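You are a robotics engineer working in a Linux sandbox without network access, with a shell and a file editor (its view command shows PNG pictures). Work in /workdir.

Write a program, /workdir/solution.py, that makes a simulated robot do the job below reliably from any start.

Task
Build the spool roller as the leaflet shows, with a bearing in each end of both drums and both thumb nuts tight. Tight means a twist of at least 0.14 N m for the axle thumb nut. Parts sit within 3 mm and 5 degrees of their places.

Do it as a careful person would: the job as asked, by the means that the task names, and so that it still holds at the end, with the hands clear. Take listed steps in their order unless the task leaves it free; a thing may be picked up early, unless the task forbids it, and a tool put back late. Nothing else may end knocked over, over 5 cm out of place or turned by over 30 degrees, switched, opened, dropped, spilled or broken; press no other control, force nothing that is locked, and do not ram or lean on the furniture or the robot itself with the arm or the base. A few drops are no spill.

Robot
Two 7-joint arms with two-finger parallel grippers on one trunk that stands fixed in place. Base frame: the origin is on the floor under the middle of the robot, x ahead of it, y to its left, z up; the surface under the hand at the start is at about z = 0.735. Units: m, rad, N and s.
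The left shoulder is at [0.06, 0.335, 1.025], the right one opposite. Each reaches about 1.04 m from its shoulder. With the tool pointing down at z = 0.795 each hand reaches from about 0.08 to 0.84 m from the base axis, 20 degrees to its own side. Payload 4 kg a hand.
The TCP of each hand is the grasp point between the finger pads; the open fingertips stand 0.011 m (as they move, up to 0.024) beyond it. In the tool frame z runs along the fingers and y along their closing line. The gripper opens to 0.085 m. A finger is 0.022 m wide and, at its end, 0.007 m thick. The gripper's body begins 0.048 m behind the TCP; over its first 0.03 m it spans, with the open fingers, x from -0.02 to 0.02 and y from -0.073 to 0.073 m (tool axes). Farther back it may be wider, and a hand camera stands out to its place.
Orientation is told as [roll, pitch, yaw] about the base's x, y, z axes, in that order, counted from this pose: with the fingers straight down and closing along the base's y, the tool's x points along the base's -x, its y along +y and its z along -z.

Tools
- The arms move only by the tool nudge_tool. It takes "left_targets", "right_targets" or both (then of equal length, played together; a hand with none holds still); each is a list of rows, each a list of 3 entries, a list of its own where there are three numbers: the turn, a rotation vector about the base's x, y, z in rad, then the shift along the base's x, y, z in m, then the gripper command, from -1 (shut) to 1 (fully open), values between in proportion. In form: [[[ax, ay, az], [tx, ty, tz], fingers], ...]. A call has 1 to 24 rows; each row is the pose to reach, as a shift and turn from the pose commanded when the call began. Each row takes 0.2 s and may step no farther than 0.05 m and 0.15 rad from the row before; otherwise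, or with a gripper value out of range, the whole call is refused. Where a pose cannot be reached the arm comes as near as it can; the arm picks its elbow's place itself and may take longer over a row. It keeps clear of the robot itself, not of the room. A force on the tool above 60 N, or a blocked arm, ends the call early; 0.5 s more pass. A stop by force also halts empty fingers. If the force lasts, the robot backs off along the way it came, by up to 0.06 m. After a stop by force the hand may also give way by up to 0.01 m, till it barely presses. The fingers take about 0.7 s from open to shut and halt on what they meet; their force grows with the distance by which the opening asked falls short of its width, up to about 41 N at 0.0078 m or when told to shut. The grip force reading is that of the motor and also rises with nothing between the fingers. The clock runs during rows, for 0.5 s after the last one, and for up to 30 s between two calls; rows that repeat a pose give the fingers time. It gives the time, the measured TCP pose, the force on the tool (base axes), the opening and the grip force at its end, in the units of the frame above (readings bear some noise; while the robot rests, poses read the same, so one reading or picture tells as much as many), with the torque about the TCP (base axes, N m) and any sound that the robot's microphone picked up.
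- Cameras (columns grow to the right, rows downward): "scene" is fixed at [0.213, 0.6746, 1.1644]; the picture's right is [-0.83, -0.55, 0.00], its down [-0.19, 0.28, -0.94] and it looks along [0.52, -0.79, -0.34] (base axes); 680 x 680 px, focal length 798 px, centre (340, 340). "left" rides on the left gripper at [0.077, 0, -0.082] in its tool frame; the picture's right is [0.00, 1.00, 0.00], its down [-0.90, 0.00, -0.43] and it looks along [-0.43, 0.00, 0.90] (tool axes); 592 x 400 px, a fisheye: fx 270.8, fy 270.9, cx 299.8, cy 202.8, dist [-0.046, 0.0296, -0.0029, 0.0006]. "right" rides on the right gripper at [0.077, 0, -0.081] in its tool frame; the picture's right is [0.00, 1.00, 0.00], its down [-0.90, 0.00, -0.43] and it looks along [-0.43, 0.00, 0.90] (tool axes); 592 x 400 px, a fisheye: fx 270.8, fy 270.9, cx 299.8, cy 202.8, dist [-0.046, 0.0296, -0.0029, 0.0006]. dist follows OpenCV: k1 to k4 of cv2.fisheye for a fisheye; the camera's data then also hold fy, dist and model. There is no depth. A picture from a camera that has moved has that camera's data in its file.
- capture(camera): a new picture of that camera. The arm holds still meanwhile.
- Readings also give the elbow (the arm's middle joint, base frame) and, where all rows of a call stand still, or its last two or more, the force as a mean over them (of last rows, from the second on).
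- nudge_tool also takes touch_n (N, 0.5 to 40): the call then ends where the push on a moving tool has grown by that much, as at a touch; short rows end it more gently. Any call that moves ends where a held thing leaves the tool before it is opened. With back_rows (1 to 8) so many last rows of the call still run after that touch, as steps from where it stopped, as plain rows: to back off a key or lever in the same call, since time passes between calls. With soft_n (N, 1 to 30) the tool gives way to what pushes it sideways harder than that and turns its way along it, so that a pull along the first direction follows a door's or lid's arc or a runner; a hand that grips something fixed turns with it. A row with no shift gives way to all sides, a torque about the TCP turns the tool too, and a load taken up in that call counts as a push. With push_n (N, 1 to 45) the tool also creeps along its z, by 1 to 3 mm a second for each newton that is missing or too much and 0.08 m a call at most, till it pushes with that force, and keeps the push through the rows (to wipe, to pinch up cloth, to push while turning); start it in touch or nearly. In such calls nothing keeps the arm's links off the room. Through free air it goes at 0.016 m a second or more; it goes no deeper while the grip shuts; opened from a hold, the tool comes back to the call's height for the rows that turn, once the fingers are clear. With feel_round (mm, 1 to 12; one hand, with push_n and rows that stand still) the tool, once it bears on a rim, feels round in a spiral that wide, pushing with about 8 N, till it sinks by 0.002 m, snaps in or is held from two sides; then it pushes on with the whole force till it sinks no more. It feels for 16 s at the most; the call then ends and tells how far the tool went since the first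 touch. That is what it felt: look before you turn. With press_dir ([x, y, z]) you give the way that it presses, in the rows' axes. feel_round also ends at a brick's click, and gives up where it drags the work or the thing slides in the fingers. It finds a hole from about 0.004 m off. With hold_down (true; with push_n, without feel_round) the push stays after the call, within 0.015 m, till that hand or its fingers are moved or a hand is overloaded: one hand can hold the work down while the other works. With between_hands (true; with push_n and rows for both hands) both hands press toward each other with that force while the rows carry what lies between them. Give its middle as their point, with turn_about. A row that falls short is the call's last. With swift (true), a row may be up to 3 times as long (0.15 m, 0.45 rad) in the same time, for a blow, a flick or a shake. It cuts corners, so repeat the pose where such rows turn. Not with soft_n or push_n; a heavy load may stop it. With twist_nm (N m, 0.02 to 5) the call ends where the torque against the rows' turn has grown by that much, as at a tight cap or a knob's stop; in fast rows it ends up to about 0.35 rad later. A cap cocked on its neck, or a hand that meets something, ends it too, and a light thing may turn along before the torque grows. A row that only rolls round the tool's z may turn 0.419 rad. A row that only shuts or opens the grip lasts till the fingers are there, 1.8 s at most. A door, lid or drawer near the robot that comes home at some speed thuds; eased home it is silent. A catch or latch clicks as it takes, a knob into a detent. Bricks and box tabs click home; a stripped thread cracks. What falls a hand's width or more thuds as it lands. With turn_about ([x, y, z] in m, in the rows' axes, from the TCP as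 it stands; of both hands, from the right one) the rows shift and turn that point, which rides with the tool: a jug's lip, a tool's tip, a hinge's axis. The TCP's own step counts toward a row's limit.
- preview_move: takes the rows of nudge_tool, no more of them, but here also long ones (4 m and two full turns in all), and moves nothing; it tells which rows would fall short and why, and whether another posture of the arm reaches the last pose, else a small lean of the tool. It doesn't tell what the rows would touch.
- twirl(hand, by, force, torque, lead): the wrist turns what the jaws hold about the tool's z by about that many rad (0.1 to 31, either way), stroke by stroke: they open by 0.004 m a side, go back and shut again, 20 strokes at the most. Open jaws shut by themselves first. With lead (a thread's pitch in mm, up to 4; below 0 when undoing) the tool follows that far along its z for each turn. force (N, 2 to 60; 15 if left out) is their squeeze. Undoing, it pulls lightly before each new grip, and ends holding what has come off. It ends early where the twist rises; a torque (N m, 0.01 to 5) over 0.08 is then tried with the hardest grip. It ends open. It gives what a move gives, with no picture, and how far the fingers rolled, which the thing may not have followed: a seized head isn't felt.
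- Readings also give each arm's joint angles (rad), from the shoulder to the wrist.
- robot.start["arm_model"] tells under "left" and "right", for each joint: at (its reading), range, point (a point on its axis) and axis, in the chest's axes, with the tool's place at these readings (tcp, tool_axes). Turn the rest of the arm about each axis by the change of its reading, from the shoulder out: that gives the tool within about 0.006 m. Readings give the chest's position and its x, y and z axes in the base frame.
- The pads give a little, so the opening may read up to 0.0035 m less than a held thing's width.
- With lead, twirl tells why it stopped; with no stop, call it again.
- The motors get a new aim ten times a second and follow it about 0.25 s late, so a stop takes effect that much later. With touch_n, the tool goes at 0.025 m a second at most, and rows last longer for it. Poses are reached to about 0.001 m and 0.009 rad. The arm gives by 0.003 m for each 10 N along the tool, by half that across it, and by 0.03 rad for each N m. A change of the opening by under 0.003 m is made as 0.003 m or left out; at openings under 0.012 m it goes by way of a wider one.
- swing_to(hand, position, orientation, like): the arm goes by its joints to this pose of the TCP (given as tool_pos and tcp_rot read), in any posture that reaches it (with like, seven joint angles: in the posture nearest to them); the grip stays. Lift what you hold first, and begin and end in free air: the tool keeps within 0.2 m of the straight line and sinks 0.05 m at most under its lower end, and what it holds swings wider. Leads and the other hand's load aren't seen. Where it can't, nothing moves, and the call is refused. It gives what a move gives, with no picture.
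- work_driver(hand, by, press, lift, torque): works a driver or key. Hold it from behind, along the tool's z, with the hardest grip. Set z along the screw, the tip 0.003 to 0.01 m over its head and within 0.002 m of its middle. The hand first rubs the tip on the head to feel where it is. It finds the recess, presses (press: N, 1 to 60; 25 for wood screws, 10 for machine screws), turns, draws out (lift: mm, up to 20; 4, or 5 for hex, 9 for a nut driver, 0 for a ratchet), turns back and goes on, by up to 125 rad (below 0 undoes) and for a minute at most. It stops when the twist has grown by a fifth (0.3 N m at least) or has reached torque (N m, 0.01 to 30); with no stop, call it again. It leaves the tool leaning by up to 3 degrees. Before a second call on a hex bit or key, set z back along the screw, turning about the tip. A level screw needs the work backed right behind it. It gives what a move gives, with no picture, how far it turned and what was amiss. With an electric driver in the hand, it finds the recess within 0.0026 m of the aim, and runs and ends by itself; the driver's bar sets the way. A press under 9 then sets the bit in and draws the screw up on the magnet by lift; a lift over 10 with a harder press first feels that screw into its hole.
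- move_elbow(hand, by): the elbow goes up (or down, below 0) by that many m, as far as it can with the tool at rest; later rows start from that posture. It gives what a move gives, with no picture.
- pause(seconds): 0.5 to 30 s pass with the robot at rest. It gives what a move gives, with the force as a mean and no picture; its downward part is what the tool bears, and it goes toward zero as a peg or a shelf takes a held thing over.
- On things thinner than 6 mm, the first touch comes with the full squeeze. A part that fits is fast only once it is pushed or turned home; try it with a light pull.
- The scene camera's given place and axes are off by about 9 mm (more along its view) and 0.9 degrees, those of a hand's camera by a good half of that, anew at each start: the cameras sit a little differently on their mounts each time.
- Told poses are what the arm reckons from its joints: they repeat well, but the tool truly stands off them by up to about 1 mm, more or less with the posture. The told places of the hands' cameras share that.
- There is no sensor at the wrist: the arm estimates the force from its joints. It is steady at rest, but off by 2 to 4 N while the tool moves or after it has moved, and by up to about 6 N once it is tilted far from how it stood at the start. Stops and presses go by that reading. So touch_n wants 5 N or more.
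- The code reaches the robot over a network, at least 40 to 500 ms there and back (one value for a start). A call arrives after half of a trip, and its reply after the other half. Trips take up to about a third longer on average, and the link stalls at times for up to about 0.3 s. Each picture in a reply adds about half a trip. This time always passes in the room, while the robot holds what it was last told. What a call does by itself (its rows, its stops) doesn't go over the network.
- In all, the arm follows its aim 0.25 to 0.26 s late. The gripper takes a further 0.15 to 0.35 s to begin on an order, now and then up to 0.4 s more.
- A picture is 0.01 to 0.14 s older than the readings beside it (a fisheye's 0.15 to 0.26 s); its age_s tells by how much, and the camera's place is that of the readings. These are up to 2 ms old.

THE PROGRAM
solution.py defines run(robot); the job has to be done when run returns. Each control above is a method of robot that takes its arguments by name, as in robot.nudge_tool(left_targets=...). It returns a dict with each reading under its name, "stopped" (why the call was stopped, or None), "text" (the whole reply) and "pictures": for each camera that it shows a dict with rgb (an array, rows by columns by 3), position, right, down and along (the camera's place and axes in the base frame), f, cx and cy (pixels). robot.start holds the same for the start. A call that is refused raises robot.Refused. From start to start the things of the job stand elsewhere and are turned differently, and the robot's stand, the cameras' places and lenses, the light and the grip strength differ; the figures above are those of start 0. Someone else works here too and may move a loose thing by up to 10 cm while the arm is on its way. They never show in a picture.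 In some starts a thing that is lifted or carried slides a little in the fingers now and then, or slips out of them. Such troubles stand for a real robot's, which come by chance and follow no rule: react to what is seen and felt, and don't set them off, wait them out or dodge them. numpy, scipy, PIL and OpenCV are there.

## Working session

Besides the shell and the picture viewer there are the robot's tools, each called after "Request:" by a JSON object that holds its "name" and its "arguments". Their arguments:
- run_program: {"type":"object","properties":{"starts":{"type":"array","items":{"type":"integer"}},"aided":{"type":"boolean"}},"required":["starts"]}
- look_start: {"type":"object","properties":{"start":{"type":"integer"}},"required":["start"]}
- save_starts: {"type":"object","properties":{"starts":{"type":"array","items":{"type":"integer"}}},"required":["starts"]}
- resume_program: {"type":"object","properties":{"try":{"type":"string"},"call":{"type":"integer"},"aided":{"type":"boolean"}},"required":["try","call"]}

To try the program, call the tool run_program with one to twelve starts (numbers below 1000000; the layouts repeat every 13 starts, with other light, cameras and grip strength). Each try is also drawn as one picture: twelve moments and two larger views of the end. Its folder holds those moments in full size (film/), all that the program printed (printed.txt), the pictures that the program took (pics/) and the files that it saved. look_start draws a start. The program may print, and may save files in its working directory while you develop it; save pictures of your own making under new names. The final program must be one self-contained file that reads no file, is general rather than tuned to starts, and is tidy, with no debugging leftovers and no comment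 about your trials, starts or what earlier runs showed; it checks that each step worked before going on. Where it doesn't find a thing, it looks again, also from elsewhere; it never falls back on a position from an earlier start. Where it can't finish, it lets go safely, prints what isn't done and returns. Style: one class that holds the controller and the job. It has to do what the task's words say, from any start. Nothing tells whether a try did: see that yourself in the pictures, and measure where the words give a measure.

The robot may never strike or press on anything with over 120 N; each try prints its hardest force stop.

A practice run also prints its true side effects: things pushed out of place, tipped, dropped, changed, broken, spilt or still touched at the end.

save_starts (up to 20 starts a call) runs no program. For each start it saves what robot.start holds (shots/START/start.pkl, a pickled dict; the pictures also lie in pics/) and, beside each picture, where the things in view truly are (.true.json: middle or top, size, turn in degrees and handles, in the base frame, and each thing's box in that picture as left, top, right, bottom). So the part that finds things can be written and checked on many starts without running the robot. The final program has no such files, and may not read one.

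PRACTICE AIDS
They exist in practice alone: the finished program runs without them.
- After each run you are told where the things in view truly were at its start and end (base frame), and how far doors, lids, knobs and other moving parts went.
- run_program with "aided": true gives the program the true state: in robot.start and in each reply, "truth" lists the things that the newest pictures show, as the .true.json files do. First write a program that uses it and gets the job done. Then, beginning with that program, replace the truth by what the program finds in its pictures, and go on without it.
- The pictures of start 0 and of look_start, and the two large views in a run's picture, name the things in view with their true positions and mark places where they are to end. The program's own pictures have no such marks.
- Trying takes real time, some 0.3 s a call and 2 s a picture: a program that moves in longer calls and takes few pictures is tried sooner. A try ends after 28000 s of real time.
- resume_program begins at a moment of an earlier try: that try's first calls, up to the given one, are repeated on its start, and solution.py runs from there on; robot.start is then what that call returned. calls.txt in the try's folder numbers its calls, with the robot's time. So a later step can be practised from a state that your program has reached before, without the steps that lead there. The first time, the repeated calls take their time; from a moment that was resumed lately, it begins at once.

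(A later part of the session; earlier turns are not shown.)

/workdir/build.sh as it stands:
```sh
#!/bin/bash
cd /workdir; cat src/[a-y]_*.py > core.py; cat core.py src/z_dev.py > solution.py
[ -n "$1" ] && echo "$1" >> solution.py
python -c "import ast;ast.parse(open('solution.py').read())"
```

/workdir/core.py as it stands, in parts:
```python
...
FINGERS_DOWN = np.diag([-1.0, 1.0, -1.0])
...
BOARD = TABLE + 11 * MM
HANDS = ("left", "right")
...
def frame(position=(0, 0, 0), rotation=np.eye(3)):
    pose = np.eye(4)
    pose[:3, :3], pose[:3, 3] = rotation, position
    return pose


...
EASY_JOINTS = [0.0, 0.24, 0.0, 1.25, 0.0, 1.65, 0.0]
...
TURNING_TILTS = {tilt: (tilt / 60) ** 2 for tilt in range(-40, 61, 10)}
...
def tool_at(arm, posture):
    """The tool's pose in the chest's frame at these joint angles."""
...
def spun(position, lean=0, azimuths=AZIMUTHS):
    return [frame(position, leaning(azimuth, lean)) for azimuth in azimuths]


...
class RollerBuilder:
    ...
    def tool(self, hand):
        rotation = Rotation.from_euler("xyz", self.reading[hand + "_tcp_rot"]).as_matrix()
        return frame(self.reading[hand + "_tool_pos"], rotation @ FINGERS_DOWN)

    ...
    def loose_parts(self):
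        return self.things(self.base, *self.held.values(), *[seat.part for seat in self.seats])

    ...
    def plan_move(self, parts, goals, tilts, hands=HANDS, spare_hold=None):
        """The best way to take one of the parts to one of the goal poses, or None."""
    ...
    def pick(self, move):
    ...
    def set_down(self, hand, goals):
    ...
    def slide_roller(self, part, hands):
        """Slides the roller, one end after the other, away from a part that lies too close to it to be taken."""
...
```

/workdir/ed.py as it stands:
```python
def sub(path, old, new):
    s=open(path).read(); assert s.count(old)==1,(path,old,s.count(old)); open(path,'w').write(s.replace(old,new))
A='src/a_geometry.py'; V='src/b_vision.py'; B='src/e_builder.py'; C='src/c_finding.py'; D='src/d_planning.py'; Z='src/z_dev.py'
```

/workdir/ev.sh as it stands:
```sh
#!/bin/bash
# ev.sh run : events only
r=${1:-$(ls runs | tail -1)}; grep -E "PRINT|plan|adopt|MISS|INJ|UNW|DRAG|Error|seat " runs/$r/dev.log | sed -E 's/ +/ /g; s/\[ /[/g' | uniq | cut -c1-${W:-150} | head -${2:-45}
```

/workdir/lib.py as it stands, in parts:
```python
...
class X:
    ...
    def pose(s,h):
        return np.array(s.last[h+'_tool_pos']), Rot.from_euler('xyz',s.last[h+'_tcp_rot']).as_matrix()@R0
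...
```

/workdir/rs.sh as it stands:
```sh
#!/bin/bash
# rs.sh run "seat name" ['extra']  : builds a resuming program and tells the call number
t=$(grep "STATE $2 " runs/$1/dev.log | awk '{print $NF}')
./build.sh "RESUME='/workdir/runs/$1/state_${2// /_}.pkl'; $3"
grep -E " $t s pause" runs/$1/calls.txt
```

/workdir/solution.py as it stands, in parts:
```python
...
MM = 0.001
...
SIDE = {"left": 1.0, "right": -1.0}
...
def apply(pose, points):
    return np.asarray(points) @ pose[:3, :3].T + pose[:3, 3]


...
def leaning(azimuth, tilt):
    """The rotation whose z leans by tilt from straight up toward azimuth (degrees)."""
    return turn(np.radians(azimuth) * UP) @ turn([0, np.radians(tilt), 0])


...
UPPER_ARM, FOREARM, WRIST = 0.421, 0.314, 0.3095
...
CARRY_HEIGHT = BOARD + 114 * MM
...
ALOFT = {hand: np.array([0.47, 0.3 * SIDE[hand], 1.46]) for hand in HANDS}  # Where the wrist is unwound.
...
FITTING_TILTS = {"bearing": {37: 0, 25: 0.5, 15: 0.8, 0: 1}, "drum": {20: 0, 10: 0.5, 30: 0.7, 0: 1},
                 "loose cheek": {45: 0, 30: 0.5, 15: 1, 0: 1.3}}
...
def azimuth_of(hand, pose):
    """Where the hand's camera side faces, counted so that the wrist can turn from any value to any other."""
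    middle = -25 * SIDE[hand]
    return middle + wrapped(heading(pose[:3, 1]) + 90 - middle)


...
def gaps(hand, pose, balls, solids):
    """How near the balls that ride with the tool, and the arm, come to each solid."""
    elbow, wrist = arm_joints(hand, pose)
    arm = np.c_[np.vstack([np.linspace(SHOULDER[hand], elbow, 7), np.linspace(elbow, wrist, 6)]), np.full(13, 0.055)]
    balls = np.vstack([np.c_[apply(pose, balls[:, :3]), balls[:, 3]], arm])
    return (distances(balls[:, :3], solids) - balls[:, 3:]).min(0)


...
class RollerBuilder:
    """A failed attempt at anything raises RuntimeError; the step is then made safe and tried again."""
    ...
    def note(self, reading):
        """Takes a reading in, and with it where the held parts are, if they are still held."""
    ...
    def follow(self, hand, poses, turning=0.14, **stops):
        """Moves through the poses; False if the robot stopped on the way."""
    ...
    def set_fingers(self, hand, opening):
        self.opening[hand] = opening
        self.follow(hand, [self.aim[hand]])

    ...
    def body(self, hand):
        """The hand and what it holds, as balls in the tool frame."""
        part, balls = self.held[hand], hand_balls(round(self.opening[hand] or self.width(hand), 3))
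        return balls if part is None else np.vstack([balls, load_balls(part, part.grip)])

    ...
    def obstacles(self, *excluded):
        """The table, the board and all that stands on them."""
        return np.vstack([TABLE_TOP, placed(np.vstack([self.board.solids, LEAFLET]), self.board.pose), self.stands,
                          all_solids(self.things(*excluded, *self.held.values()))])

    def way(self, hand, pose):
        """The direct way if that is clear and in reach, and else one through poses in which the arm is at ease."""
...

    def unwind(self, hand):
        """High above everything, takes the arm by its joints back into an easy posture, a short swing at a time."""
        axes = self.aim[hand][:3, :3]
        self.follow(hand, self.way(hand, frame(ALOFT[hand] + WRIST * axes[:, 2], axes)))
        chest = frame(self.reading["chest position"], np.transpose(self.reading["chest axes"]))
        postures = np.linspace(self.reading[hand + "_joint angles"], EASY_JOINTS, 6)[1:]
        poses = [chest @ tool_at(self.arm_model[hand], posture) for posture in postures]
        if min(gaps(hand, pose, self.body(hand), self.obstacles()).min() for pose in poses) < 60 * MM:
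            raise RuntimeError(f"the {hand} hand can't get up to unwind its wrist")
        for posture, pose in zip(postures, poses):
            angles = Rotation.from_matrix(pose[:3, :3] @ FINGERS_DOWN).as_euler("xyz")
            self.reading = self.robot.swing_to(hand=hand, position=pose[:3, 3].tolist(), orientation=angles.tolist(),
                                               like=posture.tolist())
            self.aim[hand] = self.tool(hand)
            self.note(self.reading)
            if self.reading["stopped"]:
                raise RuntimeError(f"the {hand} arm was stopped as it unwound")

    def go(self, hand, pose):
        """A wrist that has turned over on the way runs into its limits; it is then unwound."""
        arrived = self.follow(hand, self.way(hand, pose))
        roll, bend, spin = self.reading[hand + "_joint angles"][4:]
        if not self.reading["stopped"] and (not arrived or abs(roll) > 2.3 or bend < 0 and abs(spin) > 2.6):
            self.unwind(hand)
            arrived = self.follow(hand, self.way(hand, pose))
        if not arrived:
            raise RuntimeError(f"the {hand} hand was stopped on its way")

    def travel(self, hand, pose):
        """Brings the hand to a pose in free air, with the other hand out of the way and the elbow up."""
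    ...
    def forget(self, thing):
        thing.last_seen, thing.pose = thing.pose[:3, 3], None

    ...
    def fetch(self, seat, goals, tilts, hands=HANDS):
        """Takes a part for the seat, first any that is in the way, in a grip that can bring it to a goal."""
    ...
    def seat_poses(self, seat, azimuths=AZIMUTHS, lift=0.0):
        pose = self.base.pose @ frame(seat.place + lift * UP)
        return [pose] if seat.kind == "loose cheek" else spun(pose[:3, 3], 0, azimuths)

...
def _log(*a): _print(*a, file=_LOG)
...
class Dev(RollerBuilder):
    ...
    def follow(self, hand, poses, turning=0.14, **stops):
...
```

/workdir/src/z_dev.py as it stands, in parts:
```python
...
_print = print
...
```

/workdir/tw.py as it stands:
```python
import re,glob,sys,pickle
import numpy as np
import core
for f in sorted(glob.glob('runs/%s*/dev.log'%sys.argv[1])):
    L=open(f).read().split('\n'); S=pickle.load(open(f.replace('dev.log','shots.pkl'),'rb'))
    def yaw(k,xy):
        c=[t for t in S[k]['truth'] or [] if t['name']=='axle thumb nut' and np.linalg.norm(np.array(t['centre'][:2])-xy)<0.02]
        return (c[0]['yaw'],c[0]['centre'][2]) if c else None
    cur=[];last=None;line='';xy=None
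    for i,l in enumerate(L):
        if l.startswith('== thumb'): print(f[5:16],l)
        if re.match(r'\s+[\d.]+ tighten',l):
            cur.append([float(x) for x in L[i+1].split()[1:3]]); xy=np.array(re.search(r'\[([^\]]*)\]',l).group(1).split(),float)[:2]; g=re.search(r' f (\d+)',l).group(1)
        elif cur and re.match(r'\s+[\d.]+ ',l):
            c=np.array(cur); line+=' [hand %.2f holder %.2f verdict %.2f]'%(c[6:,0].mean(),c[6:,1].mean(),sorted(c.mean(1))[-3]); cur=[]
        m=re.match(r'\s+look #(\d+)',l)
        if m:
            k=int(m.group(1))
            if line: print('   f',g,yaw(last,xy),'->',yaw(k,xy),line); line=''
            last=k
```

Request:
{"name": "resume_program", "arguments": {"try": "033_start103", "call": 376, "aided": true}}

```text
start 103: the program crashed; ended at 796 s after 0 calls; force stops 0; side effects: none; picture: runs/034_start103/film.png
truly, at the start (base frame, m): drum bearing middle [0.635, 0.155, 0.756], turned -90.0 degrees; roller drum middle [0.814, 0.18, 0.783], turned 11.0 degrees; drum bearing middle [0.655, 0.215, 0.756], turned -90.0 degrees; drum bearing middle [0.635, -0.115, 0.756], turned -90.0 degrees; roller drum middle [0.602, -0.26, 0.783], turned -59.0 degrees; drum bearing middle [0.655, -0.175, 0.756], turned -90.0 degrees; loose cheek middle [0.786, 0.02, 0.758], turned -90.0 degrees; axle thumb nut middle [0.575, 0.184, 0.753], turned -144.0 degrees; axle thumb nut middle [0.596, -0.049, 0.753], turned -39.0 degrees; axle cheek middle [0.666, 0.02, 0.794], turned -90.0 degrees; spool roller kit board middle [0.705, 0.02, 0.746], turned -90.0 degrees
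truly, at the end (base frame, m): roller drum middle [0.67, 0.072, 0.791], turned 9.0 degrees; drum bearing middle [0.668, -0.028, 0.825], turned -106.0 degrees; drum bearing middle [0.67, 0.072, 0.825], turned -85.0 degrees; roller drum middle [0.668, -0.028, 0.791], turned -62.0 degrees; loose cheek middle [0.637, 0.003, 0.754], turned -91.0 degrees; axle thumb nut middle [0.575, 0.184, 0.753], turned -144.0 degrees; axle thumb nut middle [0.596, -0.049, 0.753], turned -39.0 degrees
Traceback (most recent call last):
  File "solution.py", line 1928, in run
    HOOK(b)
    ~~~~^^^
  File "solution.py", line 1944, in HOOK
    b.note(b.reading); b.unwind("left")
    ~~~~~~^^^^^^^^^^^
  File "solution.py", line 991, in note
    raise RuntimeError(f"the {part.kind} slipped out of the {hand} hand")
RuntimeError: the loose cheek slipped out of the left hand
```

```bash
cd /workdir; sed -i 's/^    b.note(b.reading); b.unwind("left")/    if b.width("left") < 0.005: b.held["left"] = None; b.forget(part); b.opening["left"] = 0.04\n    b.note(b.reading); b.unwind("left")/' hook1.txt; ./build.sh "$(cat hook1.txt)"; tail -5 solution.py
```

```text
    part = [p for p in b.parts if p.kind == "loose cheek"][0]
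    lay = frame((0.5735, 0.0203, 0.7495), leaning(62.7, 0)); part.hold = HOLDS["loose cheek"]
    part.grip = np.linalg.inv(lay) @ frame((0.5752, 0.0195, 0.7715), pointing(-117.3, 0)); b.held["left"] = part
    if b.width("left") < 0.005: b.held["left"] = None; b.forget(part); b.opening["left"] = 0.04
    b.note(b.reading); b.unwind("left")
```

Request:
{"name": "resume_program", "arguments": {"try": "033_start103", "call": 376, "aided": true}}

```text
start 103: the program ran to its end; ended at 1519 s after 327 calls; force stops 0; side effects: roller nut0 is still touched; picture: runs/035_start103/film.png
truly, at the start (base frame, m): drum bearing middle [0.635, 0.155, 0.756], turned -90.0 degrees; roller drum middle [0.814, 0.18, 0.783], turned 11.0 degrees; drum bearing middle [0.655, 0.215, 0.756], turned -90.0 degrees; drum bearing middle [0.635, -0.115, 0.756], turned -90.0 degrees; roller drum middle [0.602, -0.26, 0.783], turned -59.0 degrees; drum bearing middle [0.655, -0.175, 0.756], turned -90.0 degrees; loose cheek middle [0.786, 0.02, 0.758], turned -90.0 degrees; axle thumb nut middle [0.575, 0.184, 0.753], turned -144.0 degrees; axle thumb nut middle [0.596, -0.049, 0.753], turned -39.0 degrees; axle cheek middle [0.666, 0.02, 0.794], turned -90.0 degrees; spool roller kit board middle [0.705, 0.02, 0.746], turned -90.0 degrees
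truly, at the end (base frame, m): roller drum middle [0.675, 0.07, 0.791], turned 8.0 degrees; roller drum middle [0.67, -0.03, 0.791], turned -59.0 degrees; loose cheek middle [0.669, 0.02, 0.832], turned -93.0 degrees; axle thumb nut middle [0.811, 0.076, 1.359], turned 173.0 degrees; axle thumb nut middle [0.595, -0.049, 0.753], turned -41.0 degrees
loose cheek: the left hand didn't get hold of the loose cheek
loose cheek: the loose cheek slipped out of the left hand
loose cheek: in place
thumb nut 1: the nut slipped out of the left hand
thumb nut 1: it found no way there; nothing moved
thumb nut 1: it found no way there; nothing moved
thumb nut 1: it found no way there; nothing moved
thumb nut 1: it found no way there; nothing moved
thumb nut 1: it found no way there; nothing moved
thumb nut 1: it found no way there; nothing moved
thumb nut 1: it found no way there; nothing moved
gave up on the thumb nut 1
it found no way there; nothing moved
it found no way there; nothing moved
it found no way there; nothing moved
Not done: thumb nut 1, thumb nut 2
```

```bash
cd /workdir; W=190 ./ev.sh 035_start103 70 | head -50; n=$(grep -n "found no way" runs/035_start103/dev.log | head -1 | cut -d: -f1); sed -n "$((n-14)),$((n+10))p" runs/035_start103/dev.log | sed -E 's/ +/ /g' | cut -c1-200; grep -n swing runs/035_start103/calls.txt
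```

```text
 UNWIND left [0.918, 0.899, 2.061, 1.393, 2.22, -2.053, -3.058]
 UNWOUND [0.4738 0.3277 1.1488] az 0 tilt 0 [0.01, 0.237, 0.01, 1.255, -0.003, 1.646, -0.002] None
 adopt axle cheek match 0.81 at [0.6693 0.0215 0.7495] lean 0.0 yaw -91.0 TRUE err [0.3 -0.5 -0. ] tilt 0 yaw -91.0
 UNWIND left [0.318, 0.665, 0.829, 1.7, 2.314, -0.876, -2.107]
 UNWOUND [0.4739 0.3285 1.1495] az -0 tilt 0 [0.028, 0.239, 0.038, 1.251, -0.009, 1.649, 0.01] None
 seat None loose cheek match 0.02 at [0.6691 0.0223 0.8305] lean 0.0 yaw -90.8 moved [0. -0. -2.] [-0. 0. 0.] TRUE err [28.1 19.3 76.5] tilt 15 yaw -91.0
 adopt loose cheek match 0.85 at [0.6407 0.0022 0.7567] lean 17.1 yaw -91.0 TRUE err [-0.2 -0.7 1.5] tilt 15 yaw -91.0
 plan 0.0s to lean 0 None
 plan 2.0s to lean 0 loose cheek left cost 7.46 [0.6323 0.0086 0.7782] az -91 tilt -1 point [6.5 0. 23. ]
PRINT loose cheek: the left hand didn't get hold of the loose cheek
 adopt axle cheek match 0.80 at [0.6751 0.0223 0.7495] lean 0.0 yaw -89.6 TRUE err [1.1 0.3 -0. ] tilt 0 yaw -90.0
 seat None loose cheek match 0.08 at [0.6747 0.0229 0.8243] lean 0.0 yaw -89.5 moved [-0. -0. -8.2] [0. -0. -0.] TRUE err [25.7 21.8 69.3] tilt 15 yaw -91.0
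 adopt loose cheek match 0.80 at [0.6483 0.0005 0.7576] lean 17.1 yaw -91.2 TRUE err [-0.5 -0.4 1.4] tilt 15 yaw -91.0
 plan 0.0s to lean 0 None
 plan 1.9s to lean 0 None
 plan 1.9s to lean 0 ROUGH None
 plan 2.2s to lean 0 ROUGH loose cheek left cost 5.60 [0.6412 0.0135 0.7794] az -91 tilt 20 point [-7. 0. 22.]
 adopt loose cheek match 0.82 at [0.4604 -0.1014 0.7385] lean 0.0 yaw -89.7 TRUE err [0.4 -0.4 0.5] tilt 0 yaw -90.0
 plan 0.5s to lean 0 loose cheek left cost 3.97 [0.4585 -0.1033 0.7623] az -90 tilt 15 point [-8. 0. 22.5]
PRINT loose cheek: the loose cheek slipped out of the left hand
 adopt axle cheek match 0.92 at [0.6748 0.0224 0.7495] lean 0.0 yaw -89.6 TRUE err [-0.2 0.3 -0. ] tilt 0 yaw -90.0
 adopt nut match 0.90 at [0.5953 -0.0493 0.753 ] lean 0.0 yaw 0.2 TRUE err [0.3 -0.3 0. ] tilt 0 yaw -41.0
 adopt nut match 0.91 at [0.5748 0.1841 0.753 ] lean 0.0 yaw 1.5 TRUE err [-0.2 0.1 0. ] tilt 0 yaw -144.0
 seat None loose cheek match 0.03 at [0.6747 0.0231 0.83 ] lean 0.0 yaw -89.5 moved [-0. -0. -2.5] [0. -0. -0.] TRUE err [40.7 8.1 81. ] tilt 0 yaw -92.0
 adopt loose cheek match 0.81 at [0.6343 0.0153 0.7495] lean 0.0 yaw -91.9 TRUE err [0.3 0.5 0.5] tilt 0 yaw -92.0
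 plan 0.4s to lean 0 loose cheek left cost 6.48 [0.6324 0.0135 0.7733] az -92 tilt 15 point [-8. 0. 22.5]
 seat True loose cheek match 0.90 at [0.6755 0.0216 0.8321] lean 0.2 yaw -89.4 moved [-0.2 -0. -0.4] [-0.2 0. 0.2] TRUE err [0.5 -1.5 0.1] tilt 0 yaw -89.0
PRINT loose cheek: in place
 adopt nut match 0.94 at [0.5953 -0.0493 0.753 ] lean 0.0 yaw -0.9 TRUE err [0.3 -0.3 0. ] tilt 0 yaw -41.0
 adopt nut match 0.95 at [0.5745 0.184 0.753 ] lean 0.0 yaw -1.1 TRUE err [-0.5 0. 0. ] tilt 0 yaw -144.0
 plan 0.1s to lean 0 nut left cost 2.56 [0.5745 0.184 0.7742] az -15 tilt 0 point [0. 0. 19.]
 INJECTED DROP at [0.6411 0.0776 0.8889] az 107 tilt 0 share 0.36
PRINT thumb nut 1: the nut slipped out of the left hand
 adopt axle cheek match 0.86 at [0.672 0.0199 0.7495] lean 0.0 yaw -92.5 TRUE err [0. 0. -0.] tilt 0 yaw -93.0
 seat None nut match 0.08 at [0.6742 0.0703 0.8427] lean 0.0 yaw -92.4 moved [-0. -0. -0.8] [-0. -0. 0.] TRUE err [35.2 -7.7 89.7] tilt 180 yaw -155.0
 seat None nut match 0.09 at [0.6705 -0.0303 0.8489] lean 0.0 yaw -92.6 moved [0. 0. 5.4] [-0. 0. -0.] TRUE err [75.5 18.7 95.9] tilt 0 yaw -41.0
 adopt nut match 0.85 at [0.6388 0.0782 0.753 ] lean 180.0 yaw -179.8 TRUE err [-0.2 0.2 0. ] tilt 180 yaw -155.0
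 adopt nut match 0.93 at [0.5955 -0.0493 0.753 ] lean 0.0 yaw 1.1 TRUE err [0.5 -0.3 0. ] tilt 0 yaw -41.0
 adopt nut match 0.88 at [0.638 0.0778 0.753 ] lean 180.0 yaw 178.7 TRUE err [-1. -0.2 0. ] tilt 180 yaw -155.0
 plan 0.0s to lean 0 None
 plan 1.0s to lean 90 nut left cost 6.03 [0.6259 0.0778 0.7713] az 0 tilt 50 point [-8. 0. 22.5]
 UNWIND left [-0.435, 1.063, -1.148, 1.607, -2.836, -0.829, 1.293]
PRINT thumb nut 1: it found no way there; nothing moved
 UNWIND left [-0.494, 1.295, -1.484, 1.611, -2.388, -0.984, 0.932]
PRINT thumb nut 1: it found no way there; nothing moved
 UNWIND left [-0.489, 1.299, -1.489, 1.602, -2.382, -0.998, 0.929]
PRINT thumb nut 1: it found no way there; nothing moved
 UNWIND left [-0.489, 1.299, -1.489, 1.602, -2.384, -0.998, 0.937]
PRINT thumb nut 1: it found no way there; nothing moved
 UNWIND left [-0.487, 1.297, -1.489, 1.6, -2.379, -0.998, 0.932]
 1358.5 go l [0.6261 0.0778 0.883 ] az 0 tilt 50 err [0.2 0. 0.1] 0.005 w 40.0 f 0 F [-0.4, -0.5, 1.6] Tz -0.07 
 look #56 left (pick) elbow [0.2611, 0.1653, 1.3557] q [0.71, 0.665, 0.082, 1.963, -1.126, -0.494, 0.585]
 measure nut match 0.77 at [0.639 0.0775 0.753 ] lean 180.0 yaw 0.0 moved [ 0.9 -0.2 0. ] [-0. -0. 0.] TRUE err [-0. -0.5 0. ] tilt 180 yaw -155.0
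 1361.7 pick l [0.627 0.0766 0.8828] az -0 tilt 50 err [ 0.1 -0.9 -0.2] 0.007 w 40.0 f 0 F [-0.6, 0.4, 0.8] Tz -0.07 
 1365.6 approach l [0.6268 0.0772 0.8057] az -0 tilt 50 err [-0.1 -0.3 -0.6] 0.007 w 40.0 f 0 F [-0.8, -0.6, 1.3] Tz 0.10 
 look #57 left (pick) elbow [0.316, 0.1449, 1.3029] q [0.642, 0.848, -0.007, 1.974, -0.88, -0.641, 0.328]
 measure nut match 0.72 at [0.6387 0.0777 0.753 ] lean 180.0 yaw 0.0 moved [-0.3 0.1 0. ] [0. 0. 0.] TRUE err [-0.3 -0.3 0. ] tilt 180 yaw -155.0
 1368.7 pick l [0.6267 0.0774 0.8058] az -0 tilt 50 err [ 0.1 -0.3 -0.5] 0.007 w 40.0 f 0 F [-1.0, -0.7, 1.2] Tz 0.11 
 1371.0 approach l [0.627 0.0779 0.7709] az -0 tilt 50 err [ 0.4 0.2 -0.4] 0.008 w 40.0 f 0 F [-0.5, -1.8, 1.6] Tz 0.01 
 1372.7 set_finge l [0.6267 0.0779 0.7707] az -0 tilt 50 err [ 0.1 0.2 -0.6] 0.007 w 24.8 f 39 F [-0.1, -2.1, 1.5] Tz 0.10 
 1378.3 rise l [0.6263 0.077 0.8842] az -0 tilt 50 err [-0.3 -0.7 -0.5] 0.007 w 24.8 f 39 F [0.1, -0.5, 0.7] Tz -0.15 
 1383.2 go l [0.5049 0.0571 0.8851] az 75 tilt -40 err [ 0.5 -0.1 -0.5] 0.007 w 24.3 f 39 F [1.5, -1.5, 0.1] Tz -0.01 
 UNWIND left [-0.435, 1.063, -1.148, 1.607, -2.836, -0.829, 1.293]
 1386.0 unwind l [0.4201 0.1077 1.2227] az 75 tilt -40 err [ 0.3 0.6 -0.5] 0.006 w 24.3 f 39 F [1.3, 0.5, -0.5] Tz 0.07 
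PRINT thumb nut 1: it found no way there; nothing moved
 1396.7 go l [0.5037 0.058 0.8858] az 75 tilt -40 err [-0.7 0.8 0.2] 0.005 w 24.3 f 39 F [0.1, 0.6, 1.0] Tz 0.25 
 UNWIND left [-0.494, 1.295, -1.484, 1.611, -2.388, -0.984, 0.932]
 1400.2 unwind l [0.4203 0.1077 1.2233] az 75 tilt -40 err [0.5 0.6 0.1] 0.005 w 24.3 f 38 F [0.4, -0.8, 0.1] Tz 0.15 
PRINT thumb nut 1: it found no way there; nothing moved
 1410.9 go l [0.5043 0.0577 0.8856] az 75 tilt -40 err [-0.1 0.5 0. ] 0.003 w 24.0 f 38 F [2.3, -1.0, 0.1] Tz 0.00 
 UNWIND left [-0.489, 1.299, -1.489, 1.602, -2.382, -0.998, 0.929]
 1413.6 unwind l [0.4194 0.107 1.2238] az 75 tilt -40 err [-0.4 -0.1 0.6] 0.002 w 24.0 f 40 F [0.7, -0.8, -0.9] Tz 0.08 
PRINT thumb nut 1: it found no way there; nothing moved
 1425.1 go l [0.5041 0.0576 0.8855] az 75 tilt -40 err [-0.3 0.4 -0.1] 0.005 w 24.0 f 39 F [1.0, 0.1, -0.6] Tz -0.04 
 UNWIND left [-0.489, 1.299, -1.489, 1.602, -2.384, -0.998, 0.937]
378:378 801.2 s swing_to
379:379 804.5 s swing_to
380:380 807.6 s swing_to
381:381 810.8 s swing_to
382:382 814.0 s swing_to
394:394 836.0 s swing_to
395:395 838.9 s swing_to
396:396 841.8 s swing_to
397:397 844.7 s swing_to
398:398 847.6 s swing_to
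656:656 1389.0 s swing_to
657:657 1392.0 s swing_to
660:660 1403.3 s swing_to
661:661 1406.3 s swing_to
664:664 1417.4 s swing_to
665:665 1420.4 s swing_to
668:668 1431.0 s swing_to
669:669 1434.0 s swing_to
672:672 1445.4 s swing_to
673:673 1448.3 s swing_to
676:676 1459.1 s swing_to
677:677 1462.1 s swing_to
680:680 1472.6 s swing_to
681:681 1475.5 s swing_to
684:684 1485.9 s swing_to
685:685 1489.1 s swing_to
688:688 1500.8 s swing_to
689:689 1503.8 s swing_to
692:692 1514.9 s swing_to
693:693 1518.0 s swing_to
```

```bash
cd /workdir; cat > hook2.txt <<'EOF'
RESUME='/workdir/runs/030_start103/state_thumb_nut_1.pkl'
def HOOK(b):
    b.reading = b.robot.start; hand = "left"
    chest = frame(b.reading["chest position"], np.transpose(b.reading["chest axes"]))
    _print("q", b.reading["left_joint angles"], b.tool(hand)[:3, 3], b.reading["left_tcp_rot"])
    for it in range(5):
        q = np.array(b.reading["left_joint angles"])
        if np.abs(q - EASY_JOINTS).max() < 0.3: break
        for share in (0.1, 0.2, 0.33, 0.5, 0.66, 0.8, 1)[::1 if it == 0 else -1]:
            like = q + share * (EASY_JOINTS - q); pose = chest @ tool_at(b.arm_model[hand], like)
            ang = Rotation.from_matrix(pose[:3, :3] @ FINGERS_DOWN).as_euler("xyz")
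            if it == 0 and share < 0.3: continue
            try:
                b.reading = b.robot.swing_to(hand=hand, position=pose[:3, 3].tolist(), orientation=ang.tolist(), like=like.tolist())
                _print(it, share, "ok", like.round(2), b.reading["left_joint angles"], pose[:3, 3], ang); break
            except b.robot.Refused as e: _print(it, share, "refused", like.round(2), pose[:3, 3], ang, e)
    b.build = lambda: None
EOF
./build.sh "$(cat hook2.txt)"
```

```text
(no output)
```

Request:
{"name": "resume_program", "arguments": {"try": "035_start103", "call": 657, "aided": true}}

```text
start 103: the program ran to its end; ended at 1400 s after 2 calls; force stops 0; side effects: none; picture: runs/036_start103/film.png
truly, at the start (base frame, m): drum bearing middle [0.635, 0.155, 0.756], turned -90.0 degrees; roller drum middle [0.814, 0.18, 0.783], turned 11.0 degrees; drum bearing middle [0.655, 0.215, 0.756], turned -90.0 degrees; drum bearing middle [0.635, -0.115, 0.756], turned -90.0 degrees; roller drum middle [0.602, -0.26, 0.783], turned -59.0 degrees; drum bearing middle [0.655, -0.175, 0.756], turned -90.0 degrees; loose cheek middle [0.786, 0.02, 0.758], turned -90.0 degrees; axle thumb nut middle [0.575, 0.184, 0.753], turned -144.0 degrees; axle thumb nut middle [0.596, -0.049, 0.753], turned -39.0 degrees; axle cheek middle [0.666, 0.02, 0.794], turned -90.0 degrees; spool roller kit board middle [0.705, 0.02, 0.746], turned -90.0 degrees
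truly, at the end (base frame, m): roller drum middle [0.675, 0.07, 0.791], turned 8.0 degrees; drum bearing middle [0.669, -0.031, 0.825], turned -106.0 degrees; drum bearing middle [0.675, 0.07, 0.825], turned -83.0 degrees; roller drum middle [0.669, -0.031, 0.791], turned -60.0 degrees; loose cheek middle [0.668, 0.019, 0.832], turned -93.0 degrees; axle thumb nut middle [0.575, 0.184, 0.753], turned -144.0 degrees; axle thumb nut middle [0.596, -0.049, 0.753], turned -39.0 degrees
q [-0.367, 0.599, -1.145, 1.243, -1.649, -0.278, 0.459] [0.7929 0.0891 1.358 ] [1.454, -0.148, -2.0]
0 0.33 ok [-0.25  0.48 -0.77  1.25 -1.1   0.36  0.31] [-0.239, 0.478, -0.757, 1.243, -1.098, 0.36, 0.293] [0.7288 0.0077 1.368 ] [ 1.4845  0.4255 -2.4345]
1 1 ok [0.   0.24 0.   1.25 0.   1.65 0.  ] [-0.028, 0.241, -0.037, 1.25, 0.007, 1.649, -0.01] [0.4738 0.3287 1.1492] [-0.0001  0.0015 -3.1416]
```

```bash
cd /workdir; cat > t49.py <<'EOF'
from ed import *
s=open(B).read()
a=s.index('    def unwind(self, hand):'); b=s.index('    def go(self, hand, pose):')
s=s[:a]+'''    def swing(self, hand, pose, posture):
        """Moves the arm by its joints; False if the robot finds no way for that."""
        angles = Rotation.from_matrix(pose[:3, :3] @ FINGERS_DOWN).as_euler("xyz")
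        try:
            self.reading = self.robot.swing_to(hand=hand, position=pose[:3, 3].tolist(), orientation=angles.tolist(),
                                               like=posture.tolist())
        except self.robot.Refused:
            return False
        self.aim[hand] = self.tool(hand)
        self.note(self.reading)
        return True

    def unwind(self, hand):
        """High above everything, takes the arm back toward an easy posture, in swings as long as it can make."""
        axes = self.aim[hand][:3, :3]
        self.follow(hand, self.way(hand, frame(ALOFT[hand] + WRIST * axes[:, 2], axes)))
        chest = frame(self.reading["chest position"], np.transpose(self.reading["chest axes"]))
        for _ in range(6):
            postures = np.linspace(EASY_JOINTS, self.reading[hand + "_joint angles"], 10)
            poses = [chest @ tool_at(self.arm_model[hand], posture) for posture in postures]
            room = min(gaps(hand, pose, self.body(hand), self.obstacles()).min() for pose in poses)
            if np.allclose(postures[0], postures[-1], atol=0.3) or room < 60 * MM or self.reading["stopped"]:
                return
            if not any(self.swing(hand, pose, posture) for pose, posture in zip(poses[:-1], postures)):
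                return

'''+s[b:]
open(B,'w').write(s)
sub(Z,'''    def unwind(self, hand):
''','''    def swing(self, hand, pose, posture):
        ok = RollerBuilder.swing(self, hand, pose, posture); _log("    SWING", ok, posture.round(2), self.reading[hand + "_joint angles"], self.held[hand] is not None); return ok
    def unwind(self, hand):
''')
EOF
python t49.py; awk 'length>120{print FILENAME": "FNR": "length}' src/[a-e]*.py
cat > hook3.txt <<'EOF'
STOP_AT="upper bearing 2"
def HOOK(b):
    seat = next(s for s in b.seats if not s.done)
    hand = b.fetch(seat, b.seat_poses(seat), FITTING_TILTS[seat.kind]); part = b.held[hand]
    goal = apply(b.base.pose, (0.0, 0.021, 0)); goal[2] = CARRY_HEIGHT + 0.006
    pose = frame(goal, leaning(-20 * SIDE[hand], 0) @ leaning(-azimuth_of(hand, b.aim[hand]), 0) @ part.pose[:3, :3]) @ part.grip
    b.travel(hand, pose); b.set_fingers(hand, 0.03); b.held[hand] = None; b.forget(part)
EOF
./rs.sh 030_start103 "upper bearing 1" "$(cat hook3.txt)"; tail -7 solution.py | cut -c1-100
```

```text
137 313.5 s pause
RESUME='/workdir/runs/030_start103/state_upper_bearing_1.pkl'; STOP_AT="upper bearing 2"
def HOOK(b):
    seat = next(s for s in b.seats if not s.done)
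    hand = b.fetch(seat, b.seat_poses(seat), FITTING_TILTS[seat.kind]); part = b.held[hand]
    goal = apply(b.base.pose, (0.0, 0.021, 0)); goal[2] = CARRY_HEIGHT + 0.006
    pose = frame(goal, leaning(-20 * SIDE[hand], 0) @ leaning(-azimuth_of(hand, b.aim[hand]), 0) @ p
    b.travel(hand, pose); b.set_fingers(hand, 0.03); b.held[hand] = None; b.forget(part)
```

```bash
cd /workdir; cat > hook3.txt <<'EOF'
STOP_AT="upper bearing 2"
def HOOK(b):
    seat = next(s for s in b.seats if not s.done)
    parts = [p for p in b.loose_parts() if p.kind == seat.kind]
    side = np.sign(b.base.pose[0, 1]); goal = apply(b.base.pose, (0.0, 0.047 * side, 0)); goal[2] = BOARD + parts[0].height / 2
    move = b.plan_move(parts, spun(goal), TURNING_TILTS); b.pick(move); b.set_down(move.hand, move.goals)
    b.plan_sliding = lambda part, hands: 0.026 * side * b.base.pose[:3, 1]
    b.slide_roller(move.part, HANDS); del b.plan_sliding
EOF
./rs.sh 030_start103 "upper bearing 1" "$(cat hook3.txt)"
```

```text
137 313.5 s pause
```

Request:
{"name": "resume_program", "arguments": {"try": "030_start103", "call": 137, "aided": true}}

```text
start 103: the program ran to its end; ended at 752 s after 179 calls; force stops 0; side effects: none; picture: runs/037_start103/film.png
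truly, at the start (base frame, m): drum bearing middle [0.635, 0.155, 0.756], turned -90.0 degrees; roller drum middle [0.814, 0.18, 0.783], turned 11.0 degrees; drum bearing middle [0.655, 0.215, 0.756], turned -90.0 degrees; drum bearing middle [0.635, -0.115, 0.756], turned -90.0 degrees; roller drum middle [0.602, -0.26, 0.783], turned -59.0 degrees; drum bearing middle [0.655, -0.175, 0.756], turned -90.0 degrees; loose cheek middle [0.786, 0.02, 0.758], turned -90.0 degrees; axle thumb nut middle [0.575, 0.184, 0.753], turned -144.0 degrees; axle thumb nut middle [0.596, -0.049, 0.753], turned -39.0 degrees; axle cheek middle [0.666, 0.02, 0.794], turned -90.0 degrees; spool roller kit board middle [0.705, 0.02, 0.746], turned -90.0 degrees
truly, at the end (base frame, m): roller drum middle [0.649, 0.066, 0.791], turned 2.0 degrees; drum bearing middle [0.719, 0.022, 0.749], turned -136.0 degrees; drum bearing middle [0.649, 0.066, 0.825], turned -89.0 degrees; roller drum middle [0.651, -0.035, 0.791], turned -47.0 degrees; loose cheek middle [0.786, 0.02, 0.758], turned -90.0 degrees; axle thumb nut middle [0.575, 0.184, 0.753], turned -144.0 degrees; axle thumb nut middle [0.596, -0.049, 0.753], turned -39.0 degrees; axle cheek middle [0.645, 0.015, 0.794], turned -89.0 degrees; spool roller kit board middle [0.705, 0.02, 0.746], turned -90.0 degrees
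upper bearing 1: the roller had to make room for the bearing
upper bearing 1: in place
dev stop
Not done: upper bearing 2, loose cheek, thumb nut 1, thumb nut 2
```

```bash
cd /workdir; grep -E "PRINT|plan|adopt|MISS|INJ|UNW|SWING|DRAG|Error|seat |hold_roll" runs/037_start103/dev.log | sed -E 's/ +/ /g; s/\[ /[/g' | cut -c1-150 | head -50
```

```text
 plan 2.8s to lean 0 bearing left cost 2.25 [0.6518 0.216 0.7758] az -15 tilt 10 point [-0.5 0. 19.5]
 adopt bearing match 0.94 at [0.718 0.0226 0.7495] lean 0.0 yaw 0.0 TRUE err [-1. 0.6 0.5] tilt 0 yaw -136.0
 look #4 left (hold_roller) elbow [0.3118, 0.5001, 1.3159] q [-0.569, 0.819, -0.869, 2.128, 0.154, -0.241, 0.717]
 377.9 hold_roll l [0.5883 0.1545 0.8827] az -45 tilt 50 err [-0.5 0.6 -0.3] 0.002 w 56.3 f 0 F [0.2, -2.4, -0.9] Tz 0.34 
 387.7 hold_roll l [0.6898 0.0791 0.7916] az -45 tilt 50 err [-0.3 0.6 -0.6] 0.005 w 29.6 f 39 F [-0.4, -2.6, 0.8] Tz 0.42 
 adopt axle cheek match 0.91 at [0.6842 0.0236 0.7495] lean 0.0 yaw -103.3 TRUE err [0.3 0.5 -0. ] tilt 0 yaw -103.0
 look #7 right (hold_roller) elbow [0.3251, -0.2841, 1.348] q [0.197, 0.703, -0.646, 2.183, -0.855, -0.829, 0.709]
 416.1 hold_roll r [0.5596 -0.0551 0.8837] az 15 tilt 50 err [-0.4 0.7 0.7] 0.003 w 56.0 f 0 F [2.4, -0.8, -2.8] Tz 0.16 
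 426.1 hold_roll r [0.6887 -0.0298 0.7931] az 15 tilt 50 err [0. 0.7 0.9] 0.004 w 30.1 f 39 F [-1.1, 1.3, -0.8] Tz -0.10 
 adopt axle cheek match 0.93 at [0.696 0.0228 0.7495] lean 0.0 yaw -89.9 TRUE err [0. -0.2 -0. ] tilt 0 yaw -90.0
 adopt axle cheek match 0.95 at [0.6958 0.0225 0.7495] lean 0.0 yaw -90.0 TRUE err [-0.2 -0.5 -0. ] tilt 0 yaw -90.0
 seat None bearing match 0.17 at [0.6965 0.0728 0.8241] lean 0.0 yaw -89.9 moved [-0. 0. -1.4] [0. 0. -0.] TRUE err [-22.5 50.8 75.1] tilt 0 yaw -136.
 seat None bearing match 0.25 at [0.6962 -0.0259 0.8245] lean 0.0 yaw -89.6 moved [-0.1 0. -1.1] [-0. -0. -0.] TRUE err [-22.8 -47.9 75.5] tilt 0 yaw 
 UNWIND right [-0.414, 1.497, -1.805, 1.545, -1.59, -1.161, 3.061]
 SWING True [0. 0.24 0. 1.25 0. 1.65 0. ] [-0.003, 0.237, -0.003, 1.253, -0.003, 1.646, 0.003] False
 UNWOUND [0.4739 -0.328 1.1493] az 0 tilt 0 [-0.003, 0.237, -0.003, 1.253, -0.003, 1.646, 0.003] None
 adopt bearing match 0.94 at [0.7179 0.0224 0.7495] lean 0.0 yaw -0.0 TRUE err [-1.1 0.4 0.5] tilt 0 yaw -136.0
 plan 0.3s to lean 0 None
 plan 0.8s to lean 0 None
 plan 0.0s to lean 180 None
 plan 0.1s to lean 90 None
 plan 0.6s to lean 0 ROUGH None
 plan 0.6s to lean 0 ROUGH None
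 plan 0.7s to lean 0 ROUGH None
 DRAG bearing [0.7179 0.0224 0.7495]
 plan 0.4s to lean 0 bearing left cost 1.34 [0.7203 0.0218 0.7728] az -15 tilt 10 point [-6.5 0. 22.5]
 SLIDE plan [-0.0439 -0.01 0. ]
 look #18 left (hold_roller) elbow [0.2299, 0.1508, 1.3661] q [0.833, 0.625, 0.136, 2.086, -1.082, -0.536, 0.443]
 532.9 hold_roll l [0.5793 0.0732 0.8836] az -1 tilt 50 err [0. -1. 0.6] 0.005 w 56.3 f 0 F [-1.4, -1.3, 0.5] Tz 0.07 
 543.6 hold_roll l [0.6435 0.064 0.7922] az -1 tilt 50 err [1.1 -0.2 -0. ] 0.006 w 29.6 f 39 F [-0.7, -1.9, 0.6] Tz 0.14 
 UNWIND left [0.23, 0.949, -0.654, 1.019, -2.512, -1.176, 2.576]
 SWING True [0. 0.24 0. 1.25 0. 1.65 0. ] [-0.002, 0.243, 0.0, 1.25, -0.003, 1.651, 0.007] False
 UNWOUND [0.4737 0.3287 1.1491] az -0 tilt -0 [-0.002, 0.243, 0.0, 1.25, -0.003, 1.651, 0.007] None
 adopt axle cheek match 0.95 at [0.6724 0.0177 0.7495] lean 0.0 yaw -67.0 TRUE err [0.8 0.1 0. ] tilt 0 yaw -67.0
 look #21 right (hold_roller) elbow [0.323, -0.353, 1.352] q [-0.061, 0.688, -0.588, 2.166, -0.302, -0.522, 0.607]
 596.4 hold_roll r [0.5899 -0.0861 0.8832] az 30 tilt 50 err [-0.3 1. 0.2] 0.002 w 56.3 f 0 F [0.8, -0.4, -1.8] Tz 0.16 
 606.7 hold_roll r [0.6437 -0.0396 0.793 ] az 31 tilt 50 err [-0.8 1. 0.8] 0.005 w 29.1 f 39 F [2.0, 0.9, -1.5] Tz 0.17 
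 UNWIND left [-0.044, 0.867, 0.091, 1.22, 2.377, -1.248, -1.141]
 SWING True [0. 0.24 0. 1.25 0. 1.65 0. ] [-0.019, 0.241, -0.028, 1.25, 0.007, 1.649, -0.005] False
 UNWOUND [0.4743 0.3288 1.1492] az -0 tilt 0 [-0.019, 0.241, -0.028, 1.25, 0.007, 1.649, -0.005] None
 adopt axle cheek match 0.92 at [0.65 0.0146 0.7495] lean 0.0 yaw -87.7 TRUE err [-0. 0.4 -0. ] tilt 0 yaw -88.0
PRINT upper bearing 1: the roller had to make room for the bearing
 adopt axle cheek match 0.92 at [0.6499 0.0145 0.7495] lean 0.0 yaw -87.7 TRUE err [-0.1 0.3 -0. ] tilt 0 yaw -88.0
 seat None bearing match 0.13 at [0.6478 0.0647 0.8239] lean 0.0 yaw -87.5 moved [0. -0. -1.6] [0. 0. 0.] TRUE err [-71.2 42.7 74.9] tilt 0 yaw -136.0
 seat None bearing match 0.11 at [0.6525 -0.0358 0.8242] lean 0.0 yaw -87.7 moved [-0. -0. -1.3] [-0. 0. -0.] TRUE err [17.5 79.2 68.2] tilt 0 yaw -90
 adopt bearing match 0.86 at [0.7187 0.0227 0.7495] lean 0.0 yaw 0.0 TRUE err [-0.3 0.7 0.5] tilt 0 yaw -136.0
 plan 1.4s to lean 0 bearing right cost 5.13 [0.6267 -0.1232 0.7731] az 45 tilt 37 point [-1. 0. 20.]
 seat True bearing match 0.85 at [0.6479 0.0662 0.8263] lean 0.0 yaw -88.5 moved [-0. -0. 0.7] [0. -0. 0.] TRUE err [-1.1 0.2 1.3] tilt 0 yaw -89.0
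PRINT upper bearing 1: in place
PRINT dev stop
```

```bash
cd /workdir; cp -r src src_bak5; ./build.sh 'DROPS=("bearing","drum","loose cheek","nut"); SEED=11; NEAR=0; CHANCE=0.25'
```

```text
(no output)
```

Request:
{"name": "run_program", "arguments": {"starts": [110,111,112,113], "aided": true}}

```text
start 110: the program ran to its end; ended at 1054 s after 609 calls; force stops 0; side effects: none; picture: runs/038_start110/film.png
truly, at the start (base frame, m): drum bearing middle [0.635, 0.155, 0.756], turned -90.0 degrees; roller drum middle [0.801, 0.174, 0.783], turned 90.0 degrees; drum bearing middle [0.655, 0.215, 0.756], turned -90.0 degrees; drum bearing middle [0.635, -0.115, 0.756], turned -90.0 degrees; roller drum middle [0.65, -0.239, 0.783], turned 69.0 degrees; drum bearing middle [0.655, -0.175, 0.756], turned -90.0 degrees; loose cheek middle [0.786, 0.02, 0.758], turned -90.0 degrees; axle thumb nut middle [0.578, 0.142, 0.753], turned -110.0 degrees; axle thumb nut middle [0.524, -0.05, 0.742], turned -164.0 degrees; axle cheek middle [0.666, 0.02, 0.794], turned -90.0 degrees; spool roller kit board middle [0.705, 0.02, 0.746], turned -90.0 degrees
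truly, at the end (base frame, m): roller drum middle [0.67, 0.07, 0.791], turned 90.0 degrees; roller drum middle [0.669, -0.031, 0.791], turned 68.0 degrees; loose cheek middle [0.666, 0.019, 0.832], turned -91.0 degrees; axle thumb nut middle [0.671, 0.069, 0.844], turned 11.0 degrees; axle thumb nut middle [0.669, -0.031, 0.844], turned -128.0 degrees; axle cheek middle [0.666, 0.019, 0.794], turned -91.0 degrees; spool roller kit board middle [0.705, 0.02, 0.746], turned -90.0 degrees
lower bearing 1: the bearing slipped out of the left hand
lower bearing 1: in place
lower bearing 2: in place
drum 1: in place
drum 2: in place
upper bearing 1: in place
upper bearing 2: in place
loose cheek: in place
thumb nut 1: in place
thumb nut 2: in place
The spool roller is built.

start 111: the program ran to its end; ended at 1324 s after 768 calls; force stops 0; side effects: none; picture: runs/038_start111/film.png
truly, at the start (base frame, m): drum bearing middle [0.635, 0.155, 0.756], turned -90.0 degrees; roller drum middle [0.785, 0.256, 0.783], turned 130.0 degrees; drum bearing middle [0.655, 0.215, 0.756], turned -90.0 degrees; drum bearing middle [0.635, -0.115, 0.756], turned -90.0 degrees; roller drum middle [0.652, -0.247, 0.783], turned -118.0 degrees; drum bearing middle [0.655, -0.175, 0.756], turned -90.0 degrees; loose cheek middle [0.786, 0.02, 0.758], turned -90.0 degrees; axle thumb nut middle [0.687, 0.134, 0.753], turned -78.0 degrees; axle thumb nut middle [0.541, -0.069, 0.747], turned 100.0 degrees; axle cheek middle [0.666, 0.02, 0.794], turned -90.0 degrees; spool roller kit board middle [0.705, 0.02, 0.746], turned -90.0 degrees
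truly, at the end (base frame, m): roller drum middle [0.67, 0.069, 0.791], turned 130.0 degrees; roller drum middle [0.67, -0.031, 0.791], turned 153.0 degrees; loose cheek middle [0.666, 0.02, 0.832], turned -90.0 degrees; axle thumb nut middle [0.671, 0.069, 0.844], turned -6.0 degrees; axle thumb nut middle [0.67, -0.031, 0.844], turned -128.0 degrees; axle cheek middle [0.666, 0.019, 0.794], turned -91.0 degrees; spool roller kit board middle [0.705, 0.02, 0.746], turned -90.0 degrees
lower bearing 1: in place
lower bearing 2: in place
drum 1: in place
drum 2: the drum slipped out of the right hand
drum 2: in place
upper bearing 1: in place
upper bearing 2: in place
loose cheek: in place
thumb nut 1: the nut is no longer where it was
thumb nut 1: the nut slipped out of the left hand
thumb nut 1: in place
thumb nut 2: the nut slipped out of the right hand
thumb nut 2: in place
The spool roller is built.

start 112: the program ran to its end; ended at 1826 s after 837 calls; force stops 0; side effects: none; picture: runs/038_start112/film.png
truly, at the start (base frame, m): drum bearing middle [0.635, 0.155, 0.756], turned -90.0 degrees; roller drum middle [0.678, 0.309, 0.783], turned 53.0 degrees; drum bearing middle [0.655, 0.215, 0.756], turned -90.0 degrees; drum bearing middle [0.635, -0.115, 0.756], turned -90.0 degrees; roller drum middle [0.694, -0.241, 0.783], turned -65.0 degrees; drum bearing middle [0.655, -0.175, 0.756], turned -90.0 degrees; loose cheek middle [0.786, 0.02, 0.758], turned -90.0 degrees; axle thumb nut middle [0.591, 0.183, 0.753], turned 126.0 degrees; axle thumb nut middle [0.547, -0.132, 0.747], turned -47.0 degrees; axle cheek middle [0.666, 0.02, 0.794], turned -90.0 degrees; spool roller kit board middle [0.705, 0.02, 0.746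], turned -90.0 degrees
truly, at the end (base frame, m): roller drum middle [0.669, -0.029, 0.791], turned 158.0 degrees; roller drum middle [0.67, 0.07, 0.791], turned -53.0 degrees; loose cheek middle [0.666, 0.021, 0.832], turned -91.0 degrees; axle thumb nut middle [0.671, 0.071, 0.844], turned -161.0 degrees; axle thumb nut middle [0.668, -0.029, 0.844], turned 84.0 degrees; axle cheek middle [0.666, 0.021, 0.794], turned -91.0 degrees; spool roller kit board middle [0.705, 0.02, 0.746], turned -90.0 degrees
lower bearing 1: in place
lower bearing 2: the bearing slipped out of the right hand
lower bearing 2: in place
drum 1: the drum slipped out of the left hand
drum 1: in place
drum 2: in place
upper bearing 1: the bearing slipped out of the left hand
upper bearing 1: in place
upper bearing 2: in place
loose cheek: the loose cheek slipped out of the left hand
loose cheek: in place
thumb nut 1: the nut slipped out of the left hand
thumb nut 1: the nut slipped out of the left hand
thumb nut 1: in place
thumb nut 2: in place
The spool roller is built.

start 113: the program ran to its end; ended at 1687 s after 831 calls; force stops 0; side effects: none; picture: runs/038_start113/film.png
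truly, at the start (base frame, m): drum bearing middle [0.635, 0.155, 0.756], turned -90.0 degrees; roller drum middle [0.779, 0.176, 0.783], turned 75.0 degrees; drum bearing middle [0.655, 0.215, 0.756], turned -90.0 degrees; drum bearing middle [0.635, -0.115, 0.756], turned -90.0 degrees; roller drum middle [0.75, -0.224, 0.783], turned -111.0 degrees; drum bearing middle [0.655, -0.175, 0.756], turned -90.0 degrees; loose cheek middle [0.786, 0.02, 0.758], turned -90.0 degrees; axle thumb nut middle [0.528, 0.144, 0.742], turned -132.0 degrees; axle thumb nut middle [0.594, -0.079, 0.753], turned -159.0 degrees; axle cheek middle [0.666, 0.02, 0.794], turned -90.0 degrees
truly, at the end (base frame, m): roller drum middle [0.669, 0.07, 0.791], turned 70.0 degrees; roller drum middle [0.668, -0.03, 0.791], turned -112.0 degrees; loose cheek middle [0.665, 0.02, 0.832], turned -91.0 degrees; axle thumb nut middle [0.668, -0.03, 0.844], turned 107.0 degrees; axle thumb nut middle [0.67, 0.07, 0.844], turned -37.0 degrees; axle cheek middle [0.665, 0.02, 0.794], turned -91.0 degrees; spool roller kit board middle [0.705, 0.02, 0.746], turned -90.0 degrees
lower bearing 1: the bearing slipped out of the left hand
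lower bearing 1: in place
lower bearing 2: in place
drum 1: in place
drum 2: in place
upper bearing 1: in place
upper bearing 2: in place
loose cheek: in place
thumb nut 1: the nut is no longer where it was
thumb nut 1: in place
thumb nut 2: the nut slipped out of the left hand
thumb nut 2: in place
The spool roller is built.
```

```bash
cd /workdir; for r in runs/038*; do echo $r inj $(grep -c INJECTED $r/dev.log) unwind $(grep -c "UNWIND" $r/dev.log) refused $(grep -c "SWING False" $r/dev.log) drag $(grep -c DRAG $r/dev.log) slide $(grep -c SLIDE $r/dev.log) $(tail -1 $r/dev.log); done; grep -h SWING runs/038*/dev.log | awk '{print $2,$NF}' | sort | uniq -c; python tw.py 038 2>&1 | tail -12 | cut -c1-170; ./build.sh 'DROPS=("bearing","drum","loose cheek","nut"); SEED=12; NEAR=0.045; CHANCE=0.45'
```

```text
runs/038_start110 inj 1 unwind 0 refused 0 drag 0 slide 0 END 1053.5 cpu 54.272397133
runs/038_start111 inj 3 unwind 0 refused 0 drag 0 slide 0 END 1324.0 cpu 93.01320753
runs/038_start112 inj 4 unwind 2 refused 0 drag 0 slide 0 END 1826.1 cpu 82.332195619
runs/038_start113 inj 2 unwind 1 refused 0 drag 0 slide 0 END 1687.2 cpu 83.442861281
      3 True False
038_start11 == thumb nut 2
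   f 32 (-130.0, 0.844) -> (-128.0, 0.844)  [hand -0.04 holder 0.28 verdict 0.16] [hand 0.08 holder 0.29 verdict 0.29]
038_start11 == thumb nut 1
   f 44 (-163.0, 0.844) -> (-161.0, 0.844)  [hand 0.20 holder 0.24 verdict 0.30] [hand 0.28 holder 0.38 verdict 0.36]
038_start11 == thumb nut 2
   f 44 (85.0, 0.844) -> (84.0, 0.844)  [hand 0.17 holder 0.40 verdict 0.40] [hand 0.16 holder 0.34 verdict 0.41]
038_start11 == thumb nut 1
   f 29 (-41.0, 0.844) -> (-38.0, 0.844)  [hand 0.01 holder -0.01 verdict 0.06]
   f 29 (-41.0, 0.844) -> (-38.0, 0.844)  [hand 0.12 holder -0.07 verdict 0.07]
   f 29 (-39.0, 0.844) -> (-38.0, 0.844)  [hand 0.20 holder -0.02 verdict 0.17] [hand 0.19 holder 0.08 verdict 0.19]
038_start11 == thumb nut 2
   f 29 (107.0, 0.844) -> (107.0, 0.844)  [hand 0.14 holder 0.23 verdict 0.20] [hand 0.39 holder 0.26 verdict 0.36]
```

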